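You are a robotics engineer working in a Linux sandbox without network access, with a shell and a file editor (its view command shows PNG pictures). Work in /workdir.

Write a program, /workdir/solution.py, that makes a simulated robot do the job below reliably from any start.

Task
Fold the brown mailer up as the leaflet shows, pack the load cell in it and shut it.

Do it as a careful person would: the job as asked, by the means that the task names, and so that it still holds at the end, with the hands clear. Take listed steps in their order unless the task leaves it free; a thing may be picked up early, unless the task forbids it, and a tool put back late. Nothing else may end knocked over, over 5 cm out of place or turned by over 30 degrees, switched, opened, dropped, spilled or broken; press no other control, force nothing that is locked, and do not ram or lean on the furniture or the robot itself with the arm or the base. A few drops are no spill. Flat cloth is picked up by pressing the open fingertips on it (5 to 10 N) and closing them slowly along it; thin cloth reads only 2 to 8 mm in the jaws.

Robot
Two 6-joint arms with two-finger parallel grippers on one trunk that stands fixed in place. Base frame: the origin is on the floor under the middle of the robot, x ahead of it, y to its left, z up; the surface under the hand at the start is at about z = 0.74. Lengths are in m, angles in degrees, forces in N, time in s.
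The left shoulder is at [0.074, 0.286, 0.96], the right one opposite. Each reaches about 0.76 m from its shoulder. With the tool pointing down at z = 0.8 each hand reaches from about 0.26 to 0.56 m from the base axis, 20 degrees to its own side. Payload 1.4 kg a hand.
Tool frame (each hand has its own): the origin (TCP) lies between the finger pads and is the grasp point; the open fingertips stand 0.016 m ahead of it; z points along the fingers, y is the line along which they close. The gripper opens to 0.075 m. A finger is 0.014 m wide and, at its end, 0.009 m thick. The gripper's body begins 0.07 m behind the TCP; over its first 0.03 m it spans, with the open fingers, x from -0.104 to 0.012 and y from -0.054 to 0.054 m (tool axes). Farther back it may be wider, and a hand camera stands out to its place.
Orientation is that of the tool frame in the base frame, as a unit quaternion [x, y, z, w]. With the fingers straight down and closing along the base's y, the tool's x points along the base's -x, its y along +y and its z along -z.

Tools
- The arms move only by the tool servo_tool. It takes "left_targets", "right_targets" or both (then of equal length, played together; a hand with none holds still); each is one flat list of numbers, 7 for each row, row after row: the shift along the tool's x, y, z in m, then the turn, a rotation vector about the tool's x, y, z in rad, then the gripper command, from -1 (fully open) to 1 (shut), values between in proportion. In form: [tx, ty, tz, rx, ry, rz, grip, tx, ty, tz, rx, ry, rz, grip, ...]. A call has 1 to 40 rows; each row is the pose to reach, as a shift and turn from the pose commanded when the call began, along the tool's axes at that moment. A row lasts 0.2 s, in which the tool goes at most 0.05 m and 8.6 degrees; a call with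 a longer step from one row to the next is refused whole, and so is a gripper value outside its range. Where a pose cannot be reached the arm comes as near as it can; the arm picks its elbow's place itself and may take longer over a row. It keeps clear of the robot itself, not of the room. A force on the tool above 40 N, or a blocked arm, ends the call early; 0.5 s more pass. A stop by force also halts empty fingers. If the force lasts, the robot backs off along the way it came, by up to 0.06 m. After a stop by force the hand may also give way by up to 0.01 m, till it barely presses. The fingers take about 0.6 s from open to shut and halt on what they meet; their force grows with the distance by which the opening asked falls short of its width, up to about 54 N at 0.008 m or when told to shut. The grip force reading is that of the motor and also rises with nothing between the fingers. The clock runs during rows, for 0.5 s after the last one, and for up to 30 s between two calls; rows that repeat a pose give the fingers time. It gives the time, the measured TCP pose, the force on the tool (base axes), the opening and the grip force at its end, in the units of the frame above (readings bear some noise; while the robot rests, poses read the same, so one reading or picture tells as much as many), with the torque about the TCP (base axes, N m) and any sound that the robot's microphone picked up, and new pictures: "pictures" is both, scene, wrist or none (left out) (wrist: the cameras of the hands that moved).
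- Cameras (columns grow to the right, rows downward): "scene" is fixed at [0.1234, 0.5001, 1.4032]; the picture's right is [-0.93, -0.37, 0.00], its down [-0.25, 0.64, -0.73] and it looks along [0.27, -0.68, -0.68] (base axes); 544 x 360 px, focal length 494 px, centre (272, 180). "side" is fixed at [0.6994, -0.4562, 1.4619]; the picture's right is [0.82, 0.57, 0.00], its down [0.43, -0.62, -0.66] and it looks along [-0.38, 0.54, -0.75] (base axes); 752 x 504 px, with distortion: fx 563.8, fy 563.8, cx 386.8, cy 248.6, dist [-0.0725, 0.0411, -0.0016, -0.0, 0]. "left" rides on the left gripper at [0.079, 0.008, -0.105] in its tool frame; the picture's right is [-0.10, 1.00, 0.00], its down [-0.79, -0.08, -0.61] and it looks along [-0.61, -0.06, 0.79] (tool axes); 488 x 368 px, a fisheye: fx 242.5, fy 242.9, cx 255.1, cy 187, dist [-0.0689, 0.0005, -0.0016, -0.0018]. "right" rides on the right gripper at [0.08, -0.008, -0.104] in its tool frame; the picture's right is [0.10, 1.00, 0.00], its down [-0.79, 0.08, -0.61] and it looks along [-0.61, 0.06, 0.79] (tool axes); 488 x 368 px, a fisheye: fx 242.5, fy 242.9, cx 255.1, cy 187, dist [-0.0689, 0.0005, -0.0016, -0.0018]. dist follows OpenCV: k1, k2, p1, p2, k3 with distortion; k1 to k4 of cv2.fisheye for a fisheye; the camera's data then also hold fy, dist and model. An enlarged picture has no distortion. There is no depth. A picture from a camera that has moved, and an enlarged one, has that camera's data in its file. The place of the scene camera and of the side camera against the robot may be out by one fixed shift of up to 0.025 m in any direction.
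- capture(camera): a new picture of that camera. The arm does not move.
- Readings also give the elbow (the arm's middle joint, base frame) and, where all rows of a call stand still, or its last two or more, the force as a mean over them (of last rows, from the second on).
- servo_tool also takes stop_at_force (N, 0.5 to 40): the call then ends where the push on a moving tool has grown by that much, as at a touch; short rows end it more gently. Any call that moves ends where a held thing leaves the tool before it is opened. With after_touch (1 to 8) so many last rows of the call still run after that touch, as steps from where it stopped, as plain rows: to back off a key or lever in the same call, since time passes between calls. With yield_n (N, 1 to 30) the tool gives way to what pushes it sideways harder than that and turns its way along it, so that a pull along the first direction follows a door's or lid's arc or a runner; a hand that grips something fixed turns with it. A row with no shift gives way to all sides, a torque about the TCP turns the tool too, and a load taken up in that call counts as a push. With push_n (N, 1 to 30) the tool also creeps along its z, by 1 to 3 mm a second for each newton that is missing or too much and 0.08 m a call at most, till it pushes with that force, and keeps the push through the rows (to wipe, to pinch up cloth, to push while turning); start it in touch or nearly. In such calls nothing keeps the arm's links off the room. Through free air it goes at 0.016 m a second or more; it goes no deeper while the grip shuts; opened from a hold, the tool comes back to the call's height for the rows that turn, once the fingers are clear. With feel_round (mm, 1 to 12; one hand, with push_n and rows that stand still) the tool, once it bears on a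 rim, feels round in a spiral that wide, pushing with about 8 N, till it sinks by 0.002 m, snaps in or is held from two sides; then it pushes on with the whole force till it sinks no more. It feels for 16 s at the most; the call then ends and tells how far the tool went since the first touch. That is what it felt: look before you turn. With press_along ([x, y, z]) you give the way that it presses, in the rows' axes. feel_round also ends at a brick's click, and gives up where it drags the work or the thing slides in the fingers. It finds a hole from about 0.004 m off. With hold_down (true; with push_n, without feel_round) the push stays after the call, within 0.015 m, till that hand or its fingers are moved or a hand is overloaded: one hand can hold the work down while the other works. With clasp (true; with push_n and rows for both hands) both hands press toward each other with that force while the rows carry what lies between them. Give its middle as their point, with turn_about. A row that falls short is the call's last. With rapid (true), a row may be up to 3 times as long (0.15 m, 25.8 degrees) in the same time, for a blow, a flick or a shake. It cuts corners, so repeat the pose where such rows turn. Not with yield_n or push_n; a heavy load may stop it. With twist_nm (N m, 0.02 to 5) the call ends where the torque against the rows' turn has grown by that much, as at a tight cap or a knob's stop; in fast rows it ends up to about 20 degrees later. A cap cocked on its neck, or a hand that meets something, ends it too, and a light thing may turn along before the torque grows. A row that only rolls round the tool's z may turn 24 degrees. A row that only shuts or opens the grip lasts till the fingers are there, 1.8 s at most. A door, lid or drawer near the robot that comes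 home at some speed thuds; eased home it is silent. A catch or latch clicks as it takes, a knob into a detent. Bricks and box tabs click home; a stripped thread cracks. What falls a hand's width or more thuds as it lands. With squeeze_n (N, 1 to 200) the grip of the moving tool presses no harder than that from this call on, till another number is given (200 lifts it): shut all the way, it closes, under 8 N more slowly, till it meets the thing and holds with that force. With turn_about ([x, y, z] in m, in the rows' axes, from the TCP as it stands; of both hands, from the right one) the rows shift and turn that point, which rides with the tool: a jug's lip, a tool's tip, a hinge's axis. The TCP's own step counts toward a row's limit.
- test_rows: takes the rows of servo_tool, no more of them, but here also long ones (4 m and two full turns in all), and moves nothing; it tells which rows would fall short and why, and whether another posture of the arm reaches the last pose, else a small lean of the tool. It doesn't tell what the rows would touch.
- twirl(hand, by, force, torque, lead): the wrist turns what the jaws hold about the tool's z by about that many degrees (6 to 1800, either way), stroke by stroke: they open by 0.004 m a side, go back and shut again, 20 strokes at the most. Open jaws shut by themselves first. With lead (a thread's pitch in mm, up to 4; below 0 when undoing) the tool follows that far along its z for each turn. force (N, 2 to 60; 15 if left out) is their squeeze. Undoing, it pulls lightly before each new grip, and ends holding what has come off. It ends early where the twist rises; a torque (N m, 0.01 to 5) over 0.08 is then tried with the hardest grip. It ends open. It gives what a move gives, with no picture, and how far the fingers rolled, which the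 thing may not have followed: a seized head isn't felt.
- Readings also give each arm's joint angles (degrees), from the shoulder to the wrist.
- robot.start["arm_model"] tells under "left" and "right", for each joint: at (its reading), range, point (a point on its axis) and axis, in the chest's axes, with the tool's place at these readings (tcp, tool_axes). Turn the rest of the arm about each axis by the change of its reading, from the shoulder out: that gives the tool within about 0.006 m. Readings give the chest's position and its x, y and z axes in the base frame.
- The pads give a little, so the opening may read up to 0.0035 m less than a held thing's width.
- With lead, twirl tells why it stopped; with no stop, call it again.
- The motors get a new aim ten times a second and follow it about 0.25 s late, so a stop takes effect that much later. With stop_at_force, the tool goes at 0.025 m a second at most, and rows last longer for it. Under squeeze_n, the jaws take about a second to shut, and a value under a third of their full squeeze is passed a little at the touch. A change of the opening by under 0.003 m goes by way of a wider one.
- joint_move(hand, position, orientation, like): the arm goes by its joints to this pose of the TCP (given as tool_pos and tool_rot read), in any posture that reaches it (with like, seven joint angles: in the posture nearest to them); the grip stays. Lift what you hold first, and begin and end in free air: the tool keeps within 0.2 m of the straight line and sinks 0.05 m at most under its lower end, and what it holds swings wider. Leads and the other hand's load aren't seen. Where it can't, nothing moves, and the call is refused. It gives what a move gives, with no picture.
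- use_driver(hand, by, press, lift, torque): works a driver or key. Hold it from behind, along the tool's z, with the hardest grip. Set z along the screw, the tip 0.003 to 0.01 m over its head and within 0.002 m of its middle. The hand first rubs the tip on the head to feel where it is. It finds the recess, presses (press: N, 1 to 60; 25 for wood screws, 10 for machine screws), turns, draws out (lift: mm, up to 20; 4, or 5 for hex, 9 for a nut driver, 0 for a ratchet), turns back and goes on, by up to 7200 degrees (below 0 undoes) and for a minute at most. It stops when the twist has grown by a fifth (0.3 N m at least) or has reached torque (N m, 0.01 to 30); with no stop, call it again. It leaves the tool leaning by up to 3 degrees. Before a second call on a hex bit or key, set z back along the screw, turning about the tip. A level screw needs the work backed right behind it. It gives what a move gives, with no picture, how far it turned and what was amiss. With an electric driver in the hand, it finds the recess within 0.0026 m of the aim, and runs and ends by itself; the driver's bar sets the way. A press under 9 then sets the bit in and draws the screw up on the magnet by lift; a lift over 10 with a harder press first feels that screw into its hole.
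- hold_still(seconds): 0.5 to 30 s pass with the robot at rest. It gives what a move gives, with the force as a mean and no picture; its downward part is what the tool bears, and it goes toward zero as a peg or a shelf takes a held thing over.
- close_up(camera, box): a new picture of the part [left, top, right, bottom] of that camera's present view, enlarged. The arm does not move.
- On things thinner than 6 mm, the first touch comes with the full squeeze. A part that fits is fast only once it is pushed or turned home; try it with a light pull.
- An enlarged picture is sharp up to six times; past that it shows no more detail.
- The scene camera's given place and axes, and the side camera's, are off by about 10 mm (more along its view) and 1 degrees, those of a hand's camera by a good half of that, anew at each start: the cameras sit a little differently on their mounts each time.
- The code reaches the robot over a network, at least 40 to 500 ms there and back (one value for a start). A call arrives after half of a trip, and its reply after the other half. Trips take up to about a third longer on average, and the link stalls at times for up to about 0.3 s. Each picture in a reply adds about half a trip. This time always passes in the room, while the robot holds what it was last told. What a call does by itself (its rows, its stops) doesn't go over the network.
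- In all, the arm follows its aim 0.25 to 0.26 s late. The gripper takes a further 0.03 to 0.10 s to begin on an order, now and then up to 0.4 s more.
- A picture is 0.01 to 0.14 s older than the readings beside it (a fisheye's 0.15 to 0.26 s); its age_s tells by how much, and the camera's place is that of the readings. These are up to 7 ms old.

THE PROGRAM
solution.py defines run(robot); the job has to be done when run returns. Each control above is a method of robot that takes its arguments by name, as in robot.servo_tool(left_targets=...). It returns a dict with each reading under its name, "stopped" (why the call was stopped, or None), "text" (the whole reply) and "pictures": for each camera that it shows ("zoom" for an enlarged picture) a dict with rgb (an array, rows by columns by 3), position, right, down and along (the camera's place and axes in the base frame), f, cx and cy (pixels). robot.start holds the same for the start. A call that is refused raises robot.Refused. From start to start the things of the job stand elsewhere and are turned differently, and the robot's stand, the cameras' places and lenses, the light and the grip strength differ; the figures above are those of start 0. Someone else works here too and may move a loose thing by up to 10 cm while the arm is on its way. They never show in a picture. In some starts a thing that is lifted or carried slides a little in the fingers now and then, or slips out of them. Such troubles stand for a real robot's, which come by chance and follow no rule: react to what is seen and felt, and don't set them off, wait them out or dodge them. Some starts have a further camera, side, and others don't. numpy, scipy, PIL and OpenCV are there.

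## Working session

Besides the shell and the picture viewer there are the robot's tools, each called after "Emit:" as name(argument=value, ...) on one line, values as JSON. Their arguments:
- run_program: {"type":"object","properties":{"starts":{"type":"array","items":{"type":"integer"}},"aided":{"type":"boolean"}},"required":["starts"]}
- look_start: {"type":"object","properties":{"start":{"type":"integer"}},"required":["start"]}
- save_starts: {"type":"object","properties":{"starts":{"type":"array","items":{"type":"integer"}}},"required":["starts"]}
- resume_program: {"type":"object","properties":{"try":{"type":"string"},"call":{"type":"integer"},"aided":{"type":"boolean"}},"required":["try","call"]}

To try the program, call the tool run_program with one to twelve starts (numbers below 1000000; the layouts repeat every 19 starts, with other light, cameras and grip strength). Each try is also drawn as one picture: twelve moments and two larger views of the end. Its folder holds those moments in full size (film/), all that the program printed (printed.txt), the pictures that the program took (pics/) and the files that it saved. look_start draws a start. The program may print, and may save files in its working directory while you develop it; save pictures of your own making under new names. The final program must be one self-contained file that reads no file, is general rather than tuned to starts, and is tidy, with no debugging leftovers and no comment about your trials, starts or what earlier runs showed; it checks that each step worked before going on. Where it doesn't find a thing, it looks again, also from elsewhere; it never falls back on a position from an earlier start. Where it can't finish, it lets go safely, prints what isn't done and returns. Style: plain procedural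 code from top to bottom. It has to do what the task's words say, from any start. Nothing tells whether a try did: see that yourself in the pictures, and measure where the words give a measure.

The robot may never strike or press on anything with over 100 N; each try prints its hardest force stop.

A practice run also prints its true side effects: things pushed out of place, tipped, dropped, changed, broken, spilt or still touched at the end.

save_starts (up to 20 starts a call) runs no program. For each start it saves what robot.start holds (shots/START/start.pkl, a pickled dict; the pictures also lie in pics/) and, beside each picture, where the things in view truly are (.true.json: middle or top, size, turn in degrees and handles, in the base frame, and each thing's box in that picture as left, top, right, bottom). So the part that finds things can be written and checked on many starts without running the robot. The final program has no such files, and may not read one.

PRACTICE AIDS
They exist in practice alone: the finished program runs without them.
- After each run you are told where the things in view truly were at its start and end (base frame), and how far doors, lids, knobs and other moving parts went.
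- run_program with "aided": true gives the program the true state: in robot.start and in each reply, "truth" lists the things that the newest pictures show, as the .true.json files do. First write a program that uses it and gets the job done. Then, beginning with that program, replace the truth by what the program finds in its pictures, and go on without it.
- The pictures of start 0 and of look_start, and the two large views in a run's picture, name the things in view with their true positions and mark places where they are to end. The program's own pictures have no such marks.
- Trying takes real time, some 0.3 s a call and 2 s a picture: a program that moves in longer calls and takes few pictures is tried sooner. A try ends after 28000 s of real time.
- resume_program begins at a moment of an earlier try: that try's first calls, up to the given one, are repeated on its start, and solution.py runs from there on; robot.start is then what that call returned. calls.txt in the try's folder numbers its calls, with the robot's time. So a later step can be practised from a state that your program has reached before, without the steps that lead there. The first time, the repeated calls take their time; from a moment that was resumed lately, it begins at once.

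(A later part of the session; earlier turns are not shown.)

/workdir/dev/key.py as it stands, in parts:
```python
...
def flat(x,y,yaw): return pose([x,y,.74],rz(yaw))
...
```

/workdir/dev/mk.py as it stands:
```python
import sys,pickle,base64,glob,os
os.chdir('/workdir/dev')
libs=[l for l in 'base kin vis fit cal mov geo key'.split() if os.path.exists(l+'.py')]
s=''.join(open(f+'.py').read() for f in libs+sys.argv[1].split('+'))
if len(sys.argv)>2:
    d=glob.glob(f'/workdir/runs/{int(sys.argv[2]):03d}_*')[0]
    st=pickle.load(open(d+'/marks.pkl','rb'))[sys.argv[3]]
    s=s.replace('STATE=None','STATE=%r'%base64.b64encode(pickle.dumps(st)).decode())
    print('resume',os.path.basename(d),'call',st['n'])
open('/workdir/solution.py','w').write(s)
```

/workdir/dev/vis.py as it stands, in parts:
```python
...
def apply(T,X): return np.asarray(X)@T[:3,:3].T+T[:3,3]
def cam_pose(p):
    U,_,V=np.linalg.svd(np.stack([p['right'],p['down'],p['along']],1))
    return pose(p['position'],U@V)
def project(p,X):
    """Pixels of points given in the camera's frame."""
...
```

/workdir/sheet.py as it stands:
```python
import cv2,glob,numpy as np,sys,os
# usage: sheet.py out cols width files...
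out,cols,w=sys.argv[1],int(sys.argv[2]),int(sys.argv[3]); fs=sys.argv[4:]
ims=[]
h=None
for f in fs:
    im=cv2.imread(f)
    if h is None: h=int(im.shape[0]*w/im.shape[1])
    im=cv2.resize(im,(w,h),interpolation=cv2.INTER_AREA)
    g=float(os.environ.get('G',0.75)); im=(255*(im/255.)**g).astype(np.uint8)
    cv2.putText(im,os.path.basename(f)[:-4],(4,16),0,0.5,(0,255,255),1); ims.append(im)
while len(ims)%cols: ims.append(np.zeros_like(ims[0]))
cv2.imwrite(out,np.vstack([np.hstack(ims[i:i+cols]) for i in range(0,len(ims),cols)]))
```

```bash
cd /workdir; for r in 29 30; do echo "--- $r"; cut -c1-190 runs/0${r}_start10/out.txt | head -12; grep -n "^def back_op" -A11 runs/0${r}_start10/solution.py | cut -c1-220; grep "^def main" -A12 runs/0${r}_start10/solution.py | cut -c1-220; done; head -3 runs/031_start10/calls.txt; grep -c . runs/031_start10/calls.txt; for r in 49 51 52 54; do echo "--- $r"; cut -c1-230 runs/0${r}_start10/out.txt | head -32; done
```

```text
--- 29
40 t 115.2 r [ 19.8 -68.8  31.8] F [-0.1  0.4 -0.7] | front=46 | [0.397, 0.096, 0.742] 2.0 0
30 t 116.3 r [ 21.4 -70.2  27.9] F [-0.1  0.3 -0.9] | front=44 | [0.397, 0.096, 0.741] 2.0 0
20 t 117.4 r [ 21.5 -72.4  23.5] F [-0.1  0.3 -1.4] | front=37 | [0.397, 0.096, 0.741] 2.0 0
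10 t 118.5 r [ 21.3 -73.7  19. ] F [ 0.1  0.6 -2.1] | front=34 | [0.397, 0.096, 0.745] 2.0 4
0 t 119.6 r [ 20.8 -75.2  11. ] F [ 0.   0.5 -1.8] | front=31 | [0.397, 0.094, 0.755] 2.0 17
-10 t 120.7 r [ 20.4 -75.2   3.6] F [ 0.1  0.5 -1.7] | front=32 | [0.397, 0.09, 0.766] 2.0 32
-20 t 121.7 r [ 20.1 -74.7   3.1] F [ 0.3  1.6 -4. ] | front=32 | [0.397, 0.09, 0.765] 2.0 32
off t 123.6 | front=35 | [0.393, 0.089, 0.742] 1.0 0
35 38 [ 19.4 -81.2  21.9] [ 0.1  1.5 -0.5] M 12
45 45 [ 18.9 -77.2  24.3] [0.  1.  0.1] M 27
55 52 [ 18.7 -74.1  27. ] [0.1 1.8 0.3] M 54
70 64 [ 19.2 -67.1  31.5] [ 0.1  2.6 -0. ] M 78
520:def back_op():
521-    R=lean(180,90,50);H=lean(180,-90,40);a=tang()['front']
522-    p,_=on('front',20,-84,{'front':a},1.4);U=lean(180,-90,15)
523-    do2([key((0,262,60),R),key((0,262,10),R)],[key(p+[0,0,40],U),key(p+[0,0,6],U)])
524-    p,_=on('front',20,-84,{'front':14},1.4)
525-    do('right',key(p,U,corner(U,[0,0,-1])),step=.01,hold=1);peek('tilt','right',move=False)
526-    do('left',key((0,192,14),R));peek('under','left',move=False)
527-    do('right',key(p+[0,0,60],U),key((0,-22,70),H));peek('let go')
528-    k=press(0,-22,H,20)
529-    do('right',shift(k,(0,0,25),F=np.zeros(3)));do('right',shift(k,0,F=np.zeros(3)),k,step=.008,hold=1);peek('hold','right',move=False);mark('backhold')
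530-    ks=back_keys()
531-    for part in (ks[:3],ks[3:7],ks[7:10],ks[10:]):
def main():
    retruth();h='right'
    do('left',key((0,60,130),lean(180,90,20)))
    U=lean(180,-90,15);p,_=on('front',20,-84,{'front':46},1.4)
    do(h,key(p+[0,0,40],U),key(p+[0,0,6],U))
    for a in (40,30,20,10,0,-10,-20):
        p,_=on('front',20,-84,{'front':a},1.4)
        do(h,key(p,U,corner(U,[0,0,-1])),step=.01,hold=1,pictures='wrist');state(a,h)
    snap('side',.25)
    do(h,key(p+[0,0,90],U),hold=1,pictures='wrist');retruth();state('off')
    k=press(0,20,lean(180,90,35),14)
    do('left',shift(k,(0,0,30),F=np.zeros(3)));do('left',shift(k,0,F=np.zeros(3)),k,step=.008,hold=1)
    a=tang()['front'];R=lean(180,-90,55);k=touch('front',20,-84,{'front':a},R,6)
--- 30
tilt t 115.8 r [ 19.8 -73.1   7.4] F [-0.   0.7 -2.2] | front=32 | [0.397, 0.093, 0.76] 1.0 24
under t 117.4 l [ -0.5 193.6  12.8] F [ 0.3 -0.4 -0.1] | front=32 | [0.397, 0.093, 0.76] 1.0 24
let go t 120.8 | front=35 | [0.397, 0.091, 0.747] -1.0 7
hold t 126.7 r [ -2.2 -22.8  -0.9] F [ -0.5   0.6 -18. ] | front=36 back=6 lid=5 | [0.396, 0.088, 0.741] -1.0 0
== mark backhold call 61 t 126.7
{'front': 45, 'back': 38, 'lid': 26} t 129.9 l [  0.2 136.5 118. ] F [ 0.2 -0.4 -0. ] | front=36 | [0.396, 0.088, 0.741] -1.0 0
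{'front': 45, 'back': 90, 'lid': 10} t 133.1 l [ 1.2 51.9 37. ] F [ 0.  -1.2 -0.8] | front=36 | [0.396, 0.088, 0.741] -1.0 0
{'front': 45, 'back': 128, 'lid': -13} t 135.2 l [-1.6 20.6 28. ] F [-0.2 -0.9 -1.1] | front=36 | [0.396, 0.088, 0.741] -1.0 0
back done t 150.3 | front=36 | [0.396, 0.089, 0.742] -1.0 0
== mark back call 71 t 150.3
== mark end call 71 t 150.3
520:def back_op():
521-    R=lean(180,90,50);H=lean(180,-90,40);a=tang()['front']
522-    p,_=on('front',20,-84,{'front':a},1.4);U=lean(180,-90,15)
523-    do2([key((0,262,60),R),key((0,262,10),R)],[key(p+[0,0,40],U),key(p+[0,0,6],U)])
524-    p=np.array([20,-78,4.])
525-    do('right',key(p,U,corner(U,[0,0,-1]),F=(0,0,-1.5)),step=.01,hold=1);peek('tilt','right',move=False)
526-    do('left',key((0,192,14),R));peek('under','left',move=False)
527-    do('right',key(p+[0,0,40],U),step=.01);do('right',key(p+[0,0,60],U),key((0,-22,70),H));peek('let go')
528-    k=press(0,-22,H,20)
529-    do('right',shift(k,(0,0,25),F=np.zeros(3)));do('right',shift(k,0,F=np.zeros(3)),k,step=.008,hold=1);peek('hold','right',move=False);mark('backhold')
530-    ks=back_keys()
531-    for part in (ks[:3],ks[3:7],ks[7:]):
def main():
    retruth()
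    do('left',key((0,60,130),lean(180,90,20)))
    back_op()
1 1.2 s joint_move
2 2.5 s joint_move
3 5.8 s servo_tool
67
--- 49
back ear t 196.1 l [-46.3  48.3  34.8] F [ 1.7  2.  -2.7] | front=86 bearL=149 back=57 | [0.444, 0.094, 0.742] -88.0 0
  rest t 198.2 l [-130.9   35.8   72.5] F [-0.6 -0.7  1.4] | front=86 bearL=81 back=57 | [0.444, 0.094, 0.742] -88.0 0
front ear t 206.5 l [-48.  -37.6  16.2] F [ 0.9 -0.7  0.7] | fearL=150 front=86 bearL=81 back=57 | [0.444, 0.094, 0.742] -88.0 0
  rest t 208.5 l [-126.1  -29.5   55. ] F [-0.6 -0.1  1.5] | fearL=81 front=86 bearL=81 back=57 | [0.444, 0.094, 0.742] -88.0 0
both 2.5 t 213.7 l [-30.9 -49.   38.4] F [ 0.5  0.7 -1.2] | fearL=81 front=86 bearL=81 back=57 | [0.445, 0.093, 0.742] -89.0 0
handed t 218.3 l [-33.8 -48.   38.2] F [ 0.4 -0.2 -3.4] | fearL=81 front=89 bearL=81 back=58 | [0.45, 0.094, 0.742] -88.0 0
back ear t 227.3 r [48.7 50.5 33.9] F [-2.4  1.9 -2.7] | fearL=81 front=88 bearL=81 back=59 bearR=156 | [0.45, 0.094, 0.742] -87.0 0
  rest t 229.3 r [130.2  42.7  74.9] F [ 1.  -1.2  1.7] | fearL=81 front=88 bearL=81 back=59 bearR=85 | [0.45, 0.094, 0.742] -88.0 0
front ear t 237.2 r [ 50.5 -32.8  17. ] F [-1.8 -1.1 -0.4] | fearL=81 front=88 bearL=81 back=59 fearR=147 bearR=85 | [0.451, 0.095, 0.742] -88.0 0
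  rest t 239.2 r [125.8 -26.6  55.5] F [ 0.7 -0.4  1. ] | fearL=81 front=88 bearL=81 back=59 fearR=80 bearR=85 | [0.451, 0.095, 0.742] -88.0 0
== mark ears call 116 t 239.2
tilted t 244.1 r [201.3  -2.7  14.5] F [-1.   0.2 -1. ] | fearL=81 outerL=7 front=87 bearL=81 back=59 fearR=80 bearR=85 | [0.452, 0.095, 0.75] -87.0 7
outer up t 251.2 r [71.4 -6.2 83.5] F [-2.2  1.1 -1.3] | fearL=81 front=88 bearL=81 back=59 outerR=90 fearR=90 bearR=90 topR=10 innerR=8 | [0.452, 0.095, 0.742] -87.0 0
outer rest t 253.8 r [155.3 -19.5 149.1] F [ 1.  -0.4  1.1] | fearL=81 front=88 bearL=81 back=59 outerR=44 fearR=83 bearR=85 | [0.452, 0.095, 0.742] -87.0 0
both 2.4 t 260.3 r [ 31.8 -46.2  39.3] F [-1.   0.5 -1.2] | fearL=81 front=88 bearL=81 back=59 outerR=44 fearR=83 bearR=85 | [0.453, 0.095, 0.742] -87.0 0
handed t 264.8 r [ 33.  -48.5  38.2] F [-0.2 -0.2 -3. ] | fearL=81 front=88 bearL=80 back=60 outerR=42 fearR=82 bearR=85 | [0.456, 0.098, 0.742] -86.0 0
== mark hand3 call 136 t 264.8
tilted t 270.2 l [-202.6   -4.5   11.8] F [ 0.9  0.2 -0.5] | fearL=81 front=87 bearL=80 back=60 outerR=42 fearR=80 bearR=85 | [0.456, 0.098, 0.751] -85.0 7
up t 276.2 l [-93.5  -7.2  80.6] F [0.6 0.2 0.6] | fearL=87 outerL=74 topL=6 front=88 innerL=5 bearL=80 back=60 outerR=41 fearR=82 bearR=85 | [0.456, 0.099, 0.741] -86.0 0
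over t 280.4 l [-60.6   2.8  24. ] F [ 0.3  1.1 -4.6] | fearL=89 outerL=88 topL=97 front=88 innerL=26 bearL=88 back=60 outerR=41 fearR=81 bearR=85 | [0.456, 0.098, 0.741] -86.0 0
== mark over call 146 t 280.4
down 37.7 t 283.6 l [-56.1  -4.2  14.5] F [-0.2  1.2 -2.3] | fearL=89 outerL=88 topL=96 front=88 innerL=47 bearL=89 back=60 outerR=41 fearR=82 bearR=85 | [0.456, 0.098, 0.741] -86.0 0
STOP stopped in row 4 (left hand): the held thing left the tool; the commanded pose is now the measured one
shut 8.8 t 287.3 l [-68.8   0.4  14.7] F [-0.1  0.7 -1. ] | fearL=89 outerL=90 topL=71 front=88 innerL=110 bearL=89 back=60 outerR=41 fearR=82 bearR=85 | [0.457, 0.097, 0.742] -86.0 0
== mark shut call 152 t 287.3
free t 291.0 r [ 72.2 -50.8 105.4] F [0.5 0.1 1.4] | fearL=89 outerL=90 topL=71 front=77 innerL=110 bearL=89 back=60 outerR=41 fearR=80 bearR=85 | [0.457, 0.097, 0.742] -86.0 0
65 t 295.4 r [ 38.9  78.  133.4] F [-0.1 -1.   0.5] | fearL=89 outerL=90 topL=71 front=76 innerL=110 bearL=89 back=66 outerR=41 fearR=80 bearR=85 lid=2 | [0.458, 0.098, 0.742] -86.0 0
75 t 297.2 r [ 38.   50.7 141.5] F [ 0.3 -1.1  0.5] | fearL=89 outerL=90 topL=71 front=76 innerL=110 bearL=89 back=75 outerR=41 fearR=80 bearR=85 lid=4 | [0.458, 0.098, 0.742] -86.0 0
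83 t 298.8 r [ 38.6  30.6 143.9] F [ 0.7 -1.6  1.1] | fearL=89 outerL=90 topL=71 front=76 innerL=110 bearL=89 back=75 outerR=41 fearR=80 bearR=85 lid=12 flap=3 | [0.458, 0.098, 0.742] -86.0 0
90 t 300.6 r [ 38.1   2.  144.2] F [ 0.7 -1.3  1. ] | fearL=89 outerL=90 topL=70 front=76 innerL=110 bearL=89 back=88 outerR=41 fearR=80 bearR=85 lid=8 flap=3 | [0.458, 0.098, 0.742] -86.0 0
90 t 302.0 r [ 40.2  -4.8 143.1] F [ 1.6 -3.   1.7] | fearL=90 outerL=90 topL=70 front=76 innerL=110 bearL=89 back=88 outerR=41 fearR=80 bearR=85 lid=8 flap=7 | [0.456, 0.096, 0.741] -87.0 0
== mark pulled call 167 t 302.0
--- 51
free t 305.5 r [115.8  47.3 161.6] F [ 0.7 -0.4  1. ] | outerL=89.8 topL=74.4 front=55.9 innerL=105.9 back=88.0 outerR=41.2 | [0.456, 0.095, 0.742] -87.0 0
took 2.3 t 311.4 r [ 31.8 -61.5  33. ] F [-0.8  0.3 -0.8] | outerL=90.1 topL=74.3 front=63.8 innerL=106.0 back=87.3 outerR=41.1 | [0.457, 0.096, 0.742] -86.0 0
up t 314.2 r [ 31.7 -43.7  35.1] F [ 0.4 -0.4 -2.1] | outerL=89.9 topL=74.2 front=88.2 innerL=106.1 back=83.4 outerR=40.9 | [0.458, 0.098, 0.742] -85.0 0
== mark ready call 176 t 314.2
pressed 4 8.7 t 316.0 l [-73.   -1.7  13.7] F [ 0.3 -1.1 -2.7] | outerL=90.1 topL=74.2 front=88.5 innerL=106.1 back=82.8 outerR=40.9 | [0.458, 0.098, 0.742] -85.0 0
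pressed 8 8.7 t 317.8 l [-73.1  -2.4  13.4] F [ 0.3 -1.1 -6.8] | outerL=90.2 topL=74.2 front=88.6 innerL=106.1 back=82.3 outerR=40.9 | [0.458, 0.098, 0.742] -85.0 0
pressed 12 8.7 t 319.6 l [-73.8  -3.8  12.6] F [  0.3  -1.1 -10.9] | outerL=90.2 topL=74.2 front=88.7 innerL=106.1 back=82.0 outerR=40.9 | [0.458, 0.098, 0.742] -85.0 0
pressed 16 8.7 t 321.4 l [-74.8  -5.   11.6] F [  0.3  -1.2 -14.9] | outerL=90.3 topL=74.2 front=88.7 innerL=106.1 back=81.8 outerR=40.9 | [0.458, 0.098, 0.742] -85.0 0
pressed 20 8.7 t 323.2 l [-76.6  -7.9   9.7] F [  0.3  -1.4 -18.7] | outerL=90.3 topL=74.2 front=88.7 innerL=106.1 back=81.7 outerR=40.9 | [0.458, 0.098, 0.742] -85.0 0
eased t 326.6 l [-72.3  -1.7  14. ] F [ 0.3 -0.8 -1. ] | outerL=90.0 topL=74.2 front=88.9 innerL=106.1 back=81.0 outerR=40.9 | [0.458, 0.098, 0.742] -85.0 0
== mark oneside call 188 t 326.6
== mark end call 188 t 326.6
--- 52
rolled 4 9.3 t 317.6 l [-70.2  -3.3  14.5] F [-0.6 -0.1 -4.8] | outerL=90.5 topL=76.5 front=88.4 innerL=103.9 back=82.7 outerR=40.9 | [0.457, 0.097, 0.742] -84.0 0
!! heard click
rolled 8 13.0 t 319.2 l [-67.7  -2.2  14. ] F [-0.8 -0.3 -4.1] | outerL=90.5 topL=79.7 front=88.3 innerL=103.9 back=82.7 outerR=40.9 | [0.459, 0.093, 0.742] -84.0 0
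rolled 12 16.1 t 320.9 l [-69.5  -2.5  13.6] F [-0.6 -0.3 -4. ] | outerL=90.5 topL=80.0 front=88.3 innerL=100.4 back=82.7 outerR=40.9 | [0.459, 0.093, 0.742] -84.0 0
rolled 16 19.0 t 322.4 l [-70.7  -2.7  13.4] F [-0.8 -0.8 -3.5] | outerL=90.5 topL=80.3 front=88.3 innerL=100.2 back=82.7 outerR=40.9 | [0.459, 0.093, 0.742] -84.0 0
eased t 324.8 l [-69.4  -4.5   9.9] F [-0.9 -2.   1.9] | outerL=89.5 topL=81.4 front=88.4 innerL=98.8 back=82.7 outerR=40.9 | [0.457, 0.096, 0.742] -85.0 0
== mark oneside call 187 t 324.8
== mark end call 187 t 324.8
--- 54
free t 335.9 l [-109.7  -29.5  111.7] F [-1.  -2.4  3.3] | outerL=89.3 topL=81.4 front=78.6 innerL=97.6 back=82.7 outerR=40.8 fearR=79.7 bearR=85.3 | [0.458, 0.095, 0.741] -86.0 0
took 2.0 t 343.8 l [-31.3 -49.   42.7] F [ 0.6  0.3 -1.9] | outerL=89.4 topL=81.4 front=80.4 innerL=97.6 back=82.7 outerR=40.8 fearR=79.7 bearR=85.3 | [0.462, 0.094, 0.742] -87.0 1
up t 345.6 l [-30.8 -41.6  42.2] F [-0.  -0.2 -3.7] | outerL=89.4 topL=81.4 front=87.2 innerL=97.6 back=82.7 outerR=40.6 fearR=80.8 bearR=85.3 | [0.464, 0.092, 0.742] -87.0 0
over t 354.3 r [64.7  3.1 19.9] F [-0.8  1.2 -4.3] | outerL=89.4 topL=81.4 front=87.5 innerL=97.6 back=82.7 outerR=90.3 fearR=89.7 bearR=89.7 topR=92.6 innerR=36.7 | [0.464, 0.092, 0.741] -87.0 0
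down 37.4 t 357.5 r [59.5 -3.1 14.3] F [-0.5  1.1 -1.9] | outerL=89.4 topL=81.4 front=87.5 innerL=97.6 back=82.7 outerR=89.7 fearR=89.4 bearR=89.3 topR=91.8 innerR=52.5 | [0.464, 0.092, 0.741] -87.0 0
shut 9.5 t 360.3 r [72.  -0.7 14.3] F [-0.4  0.9 -0.9] | outerL=89.4 topL=81.4 front=87.8 innerL=97.6 back=82.7 outerR=89.9 fearR=89.4 bearR=89.4 topR=69.7 innerR=109.8 | [0.464, 0.094, 0.742] -87.0 0
rolled 7 11.1 t 364.0 r [70.7 -3.9 14.4] F [ 0.2  0.5 -5. ] | outerL=89.4 topL=81.4 front=87.8 innerL=97.6 back=82.7 outerR=90.5 fearR=90.0 bearR=90.1 topR=74.1 innerR=106.2 | [0.464, 0.096, 0.742] -88.0 1
!! heard click
rolled 10 14.0 t 365.6 r [71.9 -3.8 14. ] F [-0.   0.7 -5.1] | outerL=89.4 topL=81.4 front=87.9 innerL=97.6 back=82.7 outerR=90.5 fearR=90.0 bearR=90.1 topR=79.6 innerR=100.8 | [0.464, 0.096, 0.742] -88.0 1
tray t 375.6 l [-70.7 -52.7 109.5] F [-0.   0.6  0.4] | outerL=89.4 topL=81.4 front=87.8 innerL=97.6 back=82.7 outerR=89.4 fearR=89.3 bearR=89.3 topR=79.5 innerR=99.5 | [0.464, 0.095, 0.741] -87.0 0
== mark tray call 225 t 375.6
== mark end call 229 t 381.9
```

```bash
cd /workdir/dev; cat > a17.py <<'E'
exec(open('/workdir/dev/lib.py').read())
import json,glob
ims=[]
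for s in range(19):
    st=pickle.load(open(f'/workdir/shots/{s}/start.pkl','rb'));T={}
    for f in glob.glob(f'/workdir/shots/{s}/**/*.true.json',recursive=True):
        d=json.load(open(f));d=d if isinstance(d,list) else d.get('things',d)
        for t in d: T[t['name']]=t
    t=T['brown mailer'];M=flat(*t['centre'][:2],t['yaw']);line=f'{s:2d}'
    for c in ('left','right','scene'):
        p=st['pictures'][c];im=cv2.GaussianBlur(p['rgb'].astype(np.float32),(0,0),1.5);C=np.linalg.inv(cam_pose(p))
        f=np.dstack([np.log((im[...,0]+2)/(im[...,1]+2)),np.log((im[...,2]+2)/(im[...,1]+2)),im[...,1]/100])
        def med(X):
            q=project(p,apply(C,X));H,W=im.shape[:2];ok=(q[:,0]>20)&(q[:,0]<W-20)&(q[:,1]>5)&(q[:,1]<H-5);v=f[q[ok,1].astype(int),q[ok,0].astype(int)];return v[v[:,2]>.7]
        g=np.mgrid[-60:61:6,-60:150:6].reshape(2,-1).T/1000;a=med(apply(M,np.c_[g,0*g[:,0]]));a=a[a[:,0]>np.percentile(a[:,0],40)] if len(a)>9 else a
        g=np.mgrid[300:600:10,-200:200:10].reshape(2,-1).T/1000;b=med(np.c_[g,0*g[:,0]+.74]);b=b[b[:,0]<np.percentile(b[:,0],40)]
        F=lambda v:'%5.2f %5.2f %3.0f'%tuple(np.median(v,0)*[1,1,100]) if len(v)>5 else ' '*15
        line+=f' |{c[0]} card {F(a)} mat {F(b)}'+(f' grip {F(f[300:325,200:310].reshape(-1,3))}' if c!='scene' else '')
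    print(line)
    if s in(1,3,5,9,12,14,17,18): ims.append(st['pictures']['left' if s%2 else 'right']['rgb'][...,::-1])
cv2.imwrite('/workdir/pics/a.png',np.vstack([np.hstack(ims[:4]),np.hstack(ims[4:])]))
E
python3 a17.py
```

```text
 0 |l card  0.19 -0.25  86 mat -0.18 -0.12 109 grip  0.02  0.03  40 |r card  0.13 -0.24  89 mat -0.24 -0.10 113 grip -0.06  0.05  41 |s card  0.18 -0.25  80 mat -0.19 -0.12 111
 1 |l card  0.21 -0.31  96 mat -0.16 -0.17 104 grip  0.04 -0.04  34 |r card  0.24 -0.32 105 mat -0.13 -0.18 115 grip  0.07 -0.09 112 |s card  0.15 -0.27 110 mat -0.19 -0.12 131
 2 |l card  0.17 -0.24 100 mat -0.21 -0.11 137 grip  0.02  0.00  40 |r card  0.22 -0.28  91 mat -0.16 -0.14 114 grip  0.04 -0.00  46 |s card  0.20 -0.29 101 mat -0.17 -0.14 130
 3 |l card  0.26 -0.30 134 mat -0.09 -0.16 148 grip  0.10 -0.03  59 |r card  0.32 -0.35  99 mat -0.05 -0.20 115 grip  0.17 -0.08  41 |s card  0.24 -0.29 120 mat -0.07 -0.13 135
 4 |l card  0.16 -0.28 151 mat -0.17 -0.15 148 grip  0.01 -0.02  49 |r card  0.16 -0.24 150 mat -0.18 -0.12 142 grip  0.00  0.03  47 |s card  0.22 -0.28 106 mat -0.15 -0.15 110
 5 |l card  0.24 -0.28  84 mat -0.14 -0.14 110 grip  0.08  0.00  31 |r card  0.23 -0.26  76 mat -0.15 -0.12  97 grip  0.05  0.03  34 |s card  0.24 -0.29  76 mat -0.14 -0.14 102
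 6 |l card  0.21 -0.26 106 mat -0.16 -0.13 120 grip  0.07 -0.03  41 |r card  0.18 -0.26 111 mat -0.20 -0.14 119 grip  0.00  0.00  30 |s card  0.17 -0.26 119 mat -0.20 -0.12 141
 7 |l card  0.20 -0.32 115 mat -0.17 -0.18 117 grip  0.04 -0.08 129 |r card  0.13 -0.25 130 mat -0.24 -0.12 125 grip -0.06  0.03  41 |s card  0.18 -0.31 128 mat -0.16 -0.17 126
 8 |l card  0.15 -0.26 137 mat -0.19 -0.12 138 grip  0.01 -0.02 150 |r card  0.13 -0.22 128 mat -0.23 -0.09 130 grip -0.04  0.06  51 |s card  0.17 -0.25 127 mat -0.17 -0.11 136
 9 |l card  0.28 -0.36  87 mat -0.10 -0.22 124 grip  0.12 -0.11  44 |r card  0.24 -0.32  89 mat -0.13 -0.18 106 grip  0.07 -0.05  40 |s card  0.25 -0.33  85 mat -0.12 -0.18 126
10 |l card  0.22 -0.26 103 mat -0.16 -0.12 127 grip  0.05 -0.04 102 |r card  0.21 -0.22 106 mat -0.16 -0.09 120 grip  0.03  0.06  52 |s card  0.11 -0.17 106 mat -0.26 -0.04 114
11 |l card  0.21 -0.25  91 mat -0.16 -0.12 116 grip  0.04  0.02  50 |r card  0.22 -0.27 100 mat -0.15 -0.14 116 grip  0.04  0.01  46 |s card  0.20 -0.25 113 mat -0.17 -0.13 132
12 |l card  0.20 -0.26 111 mat -0.17 -0.13 120 grip  0.04  0.01  48 |r card  0.21 -0.29  98 mat -0.17 -0.15 106 grip  0.03 -0.01  34 |s card  0.18 -0.27 115 mat -0.19 -0.13 126
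13 |l card  0.20 -0.28  96 mat -0.17 -0.15  97 grip  0.03 -0.02  39 |r card  0.19 -0.24 118 mat -0.18 -0.12 126 grip  0.01  0.02  49 |s card  0.25 -0.28  99 mat -0.11 -0.15 103
14 |l card  0.26 -0.29 116 mat -0.11 -0.15 141 grip  0.12 -0.03  39 |r card                 mat -0.19 -0.09 124 grip  0.00  0.01 119 |s card  0.16 -0.20 111 mat -0.18 -0.05 161
15 |l card  0.17 -0.19 106 mat -0.20 -0.05 127 grip -0.00  0.09  44 |r card                 mat -0.20 -0.08 102 grip -0.01  0.07  46 |s card  0.19 -0.21  99 mat -0.17 -0.08 106
16 |l card  0.20 -0.26 106 mat -0.17 -0.13 115 grip  0.02  0.02  39 |r card  0.17 -0.25  97 mat -0.20 -0.12 101 grip -0.01  0.03  38 |s card  0.20 -0.25  98 mat -0.14 -0.12 112
17 |l card  0.19 -0.26 102 mat -0.18 -0.13 114 grip  0.03 -0.03 119 |r card  0.14 -0.21  84 mat -0.24 -0.09  93 grip -0.04  0.06  40 |s card  0.13 -0.21  89 mat -0.23 -0.08  98
18 |l card  0.18 -0.23 106 mat -0.20 -0.10 118 grip  0.01  0.04  44 |r card  0.13 -0.18 102 mat -0.24 -0.05 113 grip -0.04  0.10  41 |s card  0.15 -0.19  97 mat -0.20 -0.07 112
```

View /workdir/pics/a.png

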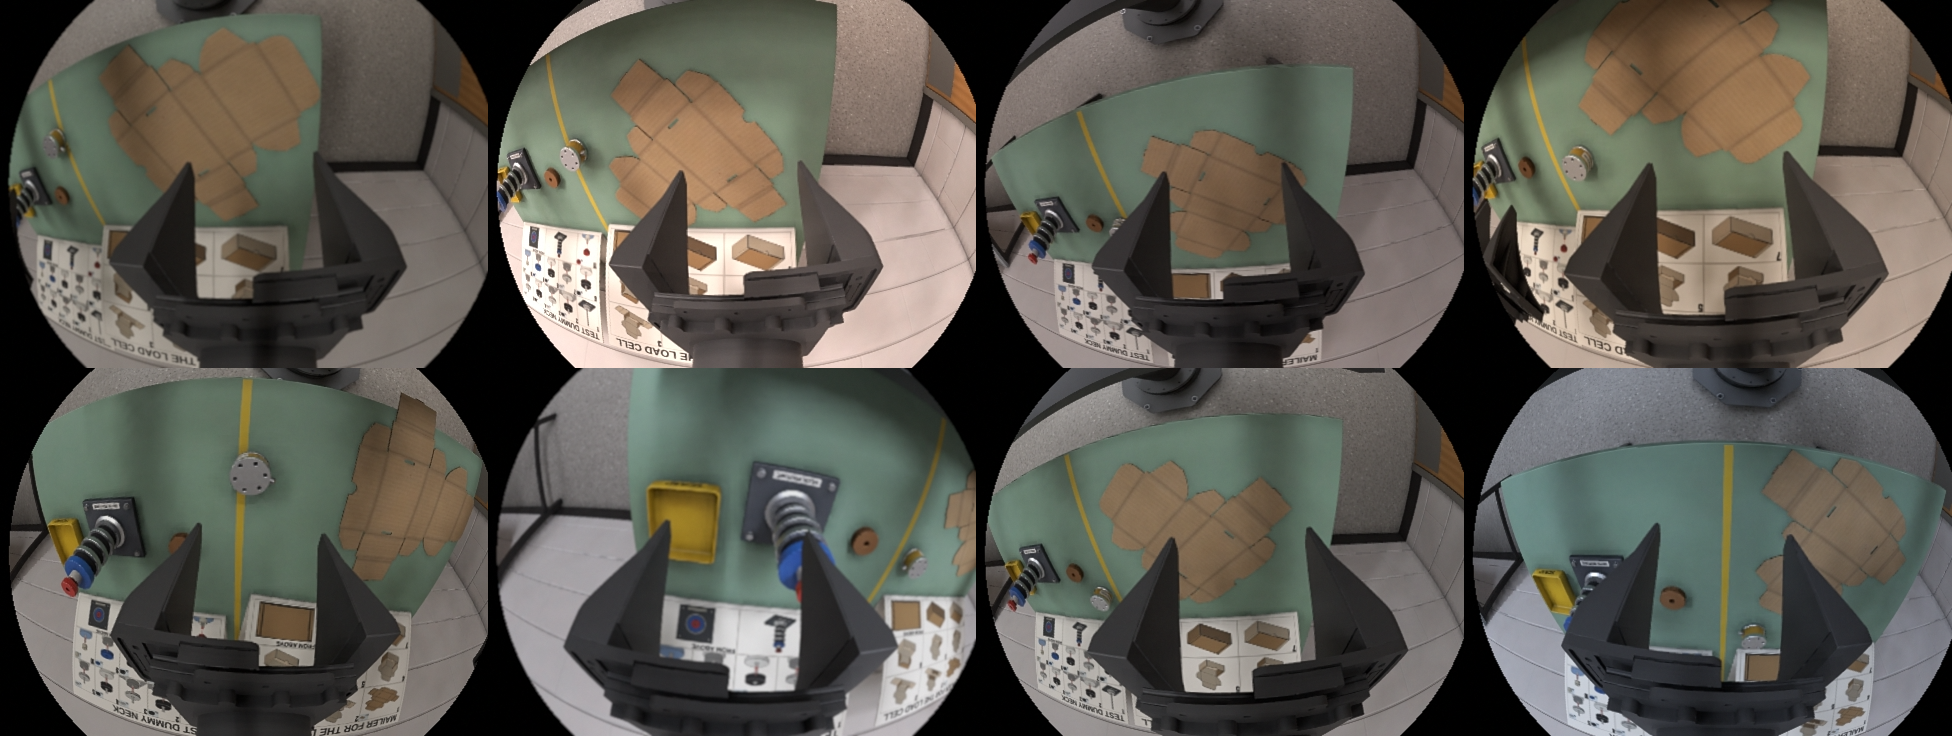

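```bash
cd /workdir; grep -l -E "slid|spun" runs/0*/out.txt; grep -h -E "slid|spun|^press|^up|^\[" $(grep -l -E "slid|spun" runs/0*/out.txt) | cut -c1-170 | head -30; cat dev/a9.py | cut -c1-250; cat runs/008_start10/out.txt | sed -n 15,20p | cut -c1-300
```

```text
runs/020_start10/out.txt
press l t 52.5 at [-3.7 30.7  3.1] F [ 0.2 -0.4 -5.1] |  | [0.4, 0.043, 0.741] -73.0 0
[-94.6  16.    2.8]
slid l t 55.1 at [-94.   15.4   1.4] F [-2.1 -0.6 -4.3] |  | [0.373, 0.096, 0.741] -74.0 0
up l t 57.3 at [-36.5  23.8  59.7] F [-0.1  0.1  1.5] |  | [0.372, 0.096, 0.742] -74.0 0
press l t 63.0 at [ 0.7 28.8  2.5] F [ -0.5  -0.3 -11.8] |  | [0.372, 0.096, 0.741] -74.0 0
('spun', 60, 12) l t 66.7 at [-11.7   9.1   3.3] F [  0.2   1.3 -12.6] |  | [0.375, 0.092, 0.741] -68.0 0
up l t 69.0 at [-16.7   7.3  58.8] F [-0.2  0.5  1.3] |  | [0.375, 0.092, 0.741] -68.0 0
press l t 74.0 at [-0.6 28.6  3.5] F [-0.1 -0.2 -7.2] |  | [0.375, 0.092, 0.741] -68.0 0
('spun', -60, 7) l t 77.7 at [ 2.1 29.9  3.4] F [-0.5 -0.1 -7.2] |  | [0.375, 0.096, 0.741] -75.0 0
up l t 79.8 at [-0.9 30.1 57.5] F [0.2 0.1 1.7] |  | [0.375, 0.096, 0.742] -75.0 0
press l t 86.4 at [-1.2 29.   2.3] F [ -0.5  -0.7 -17.7] |  | [0.375, 0.096, 0.741] -75.0 0
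('spun', 120, 18) l t 92.4 at [-33.1 -22.4   8.2] F [  0.7   2.  -20.7] | lbe=1 low=1 | [0.376, 0.093, 0.741] -70.0 0
up l t 94.9 at [-39.9 -21.3  59.2] F [-0.4  0.6  1.4] | lbe=1 low=1 | [0.376, 0.093, 0.742] -70.0 0
press l t 100.7 at [ 0.3 29.7  2.6] F [ -0.3  -0.5 -11.7] | lbe=1 low=1 | [0.376, 0.093, 0.741] -70.0 0
('spun', -120, 12) l t 106.8 at [-1.4 30.6  3. ] F [ -0.3  -0.4 -12. ] | lbe=1 | [0.378, 0.101, 0.741] -87.0 0
up l t 109.1 at [-5.7 27.3 56.9] F [ 0.4 -0.1  1.9] | lbe=1 | [0.378, 0.101, 0.742] -87.0 0
exec(open('/workdir/dev/lib.py').read())
import itertools
S['dq']={h:np.zeros(6) for h in HANDS}
def low(R):
    c=np.array([(x,y,17.5) for x in(-7,0,7) for y in(-7.5,0,7.5)]);z=(c@R.T)[:,2];return c[z<z.min()+.6].mean(0)
def arc(th,R,off=1.4):
    t=np.radians(th);return -44-R*np.cos(t)-off*np.sin(t),1.4+R*np.sin(t)-off*np.cos(t)
for M in (pose([.4,.043,.74],rz(-73)),pose([.385,.06,.74],rz(-90))):
  S['M']=M;res=[]
  for x,wl in itertools.product((-22,22),(0,15,30)):
    W=[]
    for th,f,ly in ((0,(0,6,0),5),(40,(0,7,0),5),(115,(0,2,-3),25)):
        R=ori(180,wl,ly);pt=(7 if wl else 0,7.5,17.5)
        W.append((at((x,*arc(th,48 if th<50 else 36)),R,pt),cmd('left',(x,*arc(th,48 if th<50 else 36)),R,pt,f),th))
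    for dx,cam,lx,ly in itertools.product((0,25,50),(-135,-90,-45,0),(-30,-45),(0,15,30)):
        R=ori(cam,lx,ly);pt=low(R);p=(x+dx,28,3)
        try: C=cmd('right',p,R,pt,(0,0,-12))
        except RuntimeError: continue
        c=[clear({'left':(w[k],1),'right':(H,1)},M,{'front':w[2]}) for w in W for k,H in((0,at(p,R,pt)),(1,C))]
        oth=min(v for k,v in [kv for d in c[::2] for kv in d.items()] if k[0]=='r')
        res.append((min(min(d['hands'] for d in c[:4]),oth*2),min(d['hands'] for d in c[4:]),oth,x,wl,dx,cam,lx,ly))
  for dx in (0,25,50):
    for r in sorted([r for r in res if r[5]==dx],reverse=True)[:4]: print(r)
  print()
cal [ 8.5 -0.1 -1.2] {'left': array([ 1.8, -0.9,  1.1, -3. ,  0.6, -2.1]), 'right': array([-0.4, -0.1,  0.8,  0.8,  3.4,  1.6])} [-1.8 -0.3 13.6 -0.2  0.1  0.2] [ 7.2  1.6  1.2 -0.4  0.3  0.5]
[1.5 1.4 0.7 0.6 0.7 1. ] 3.1202605038481437 [ 0.3  0.  -0.2  0.   0.2  0.  -0.2  0. ]
== mark cal call 16 t 48.2
left 3 [-2.4 -2.4 -2.3  0.8 -1.8 -2.1] [6.2, -5.0, -0.3]
left -3 [1.  5.7 1.2 2.4 1.9 0.6] [0.3, -0.3, -2.7]
left -2.75 [ 1.3  3.1  1.  -1.9  1.2 -1.8] [-5.5, 4.4, -1.9]
```

```bash
cd /workdir; ls; ls dev; wc -l dev/*.py; cat b.sh; cat last.sh
```

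```text
b.sh
dev
last.sh
pics
runs
sheet.py
shots
solution.py
start0
tools_rect.py
a1.py
a10.py
a11.py
a12.py
a13.py
a14.py
a15.py
a16.py
a17.py
a2.py
a3.py
a4.py
a5.py
a6.py
a7.py
a8.py
a9.py
base.py
cal.py
cal10.pkl
dry.py
e1.py
e10.py
e11.py
e12.py
e13.py
e14.py
e15.py
e16.py
e17.py
e18.py
e19.py
e2.py
e20.py
e3.py
e4.py
e5.py
e6.py
e7.py
e8.py
e9.py
errs.py
fit.py
geo.py
key.py
kin.py
kin0.py
lib.py
mk.py
mov.py
over.py
s1.py
s2.py
s3.py
s4.py
s5.py
s6.py
s7.py
tr.py
vis.py
   19 dev/a1.py
   11 dev/a10.py
    7 dev/a11.py
   25 dev/a12.py
   10 dev/a13.py
   11 dev/a14.py
    9 dev/a15.py
    6 dev/a16.py
   21 dev/a17.py
   21 dev/a2.py
   26 dev/a3.py
   27 dev/a4.py
   29 dev/a5.py
    7 dev/a6.py
   20 dev/a7.py
   12 dev/a8.py
   24 dev/a9.py
  102 dev/base.py
   34 dev/cal.py
   25 dev/dry.py
   11 dev/e1.py
   14 dev/e10.py
    6 dev/e11.py
    8 dev/e12.py
   18 dev/e13.py
    8 dev/e14.py
   11 dev/e15.py
   21 dev/e16.py
    6 dev/e17.py
   24 dev/e18.py
   21 dev/e19.py
   12 dev/e2.py
   13 dev/e20.py
   26 dev/e3.py
   11 dev/e4.py
   18 dev/e5.py
   13 dev/e6.py
   18 dev/e7.py
   18 dev/e8.py
    6 dev/e9.py
    6 dev/errs.py
   82 dev/fit.py
   72 dev/geo.py
   50 dev/key.py
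   26 dev/kin.py
   26 dev/kin0.py
   40 dev/lib.py
   10 dev/mk.py
   41 dev/mov.py
   16 dev/over.py
   54 dev/s1.py
   18 dev/s2.py
   36 dev/s3.py
   83 dev/s4.py
   52 dev/s5.py
   29 dev/s6.py
   35 dev/s7.py
    9 dev/tr.py
   44 dev/vis.py
 1458 total
#!/bin/bash
cd /workdir/dev; python3 mk.py "$@" && python3 dry.py | grep -v '^== mark' | cut -c1-200
#!/bin/bash
# last.sh [n last pics] [cols] [width]
d=$(ls -d runs/0* | tail -1); cat $d/out.txt | cut -c1-260
[ -n "$1" ] && python3 sheet.py pics/a.png ${2:-4} ${3:-366} $(ls $d/pics/*.png | tail -$1)
date +%T
```

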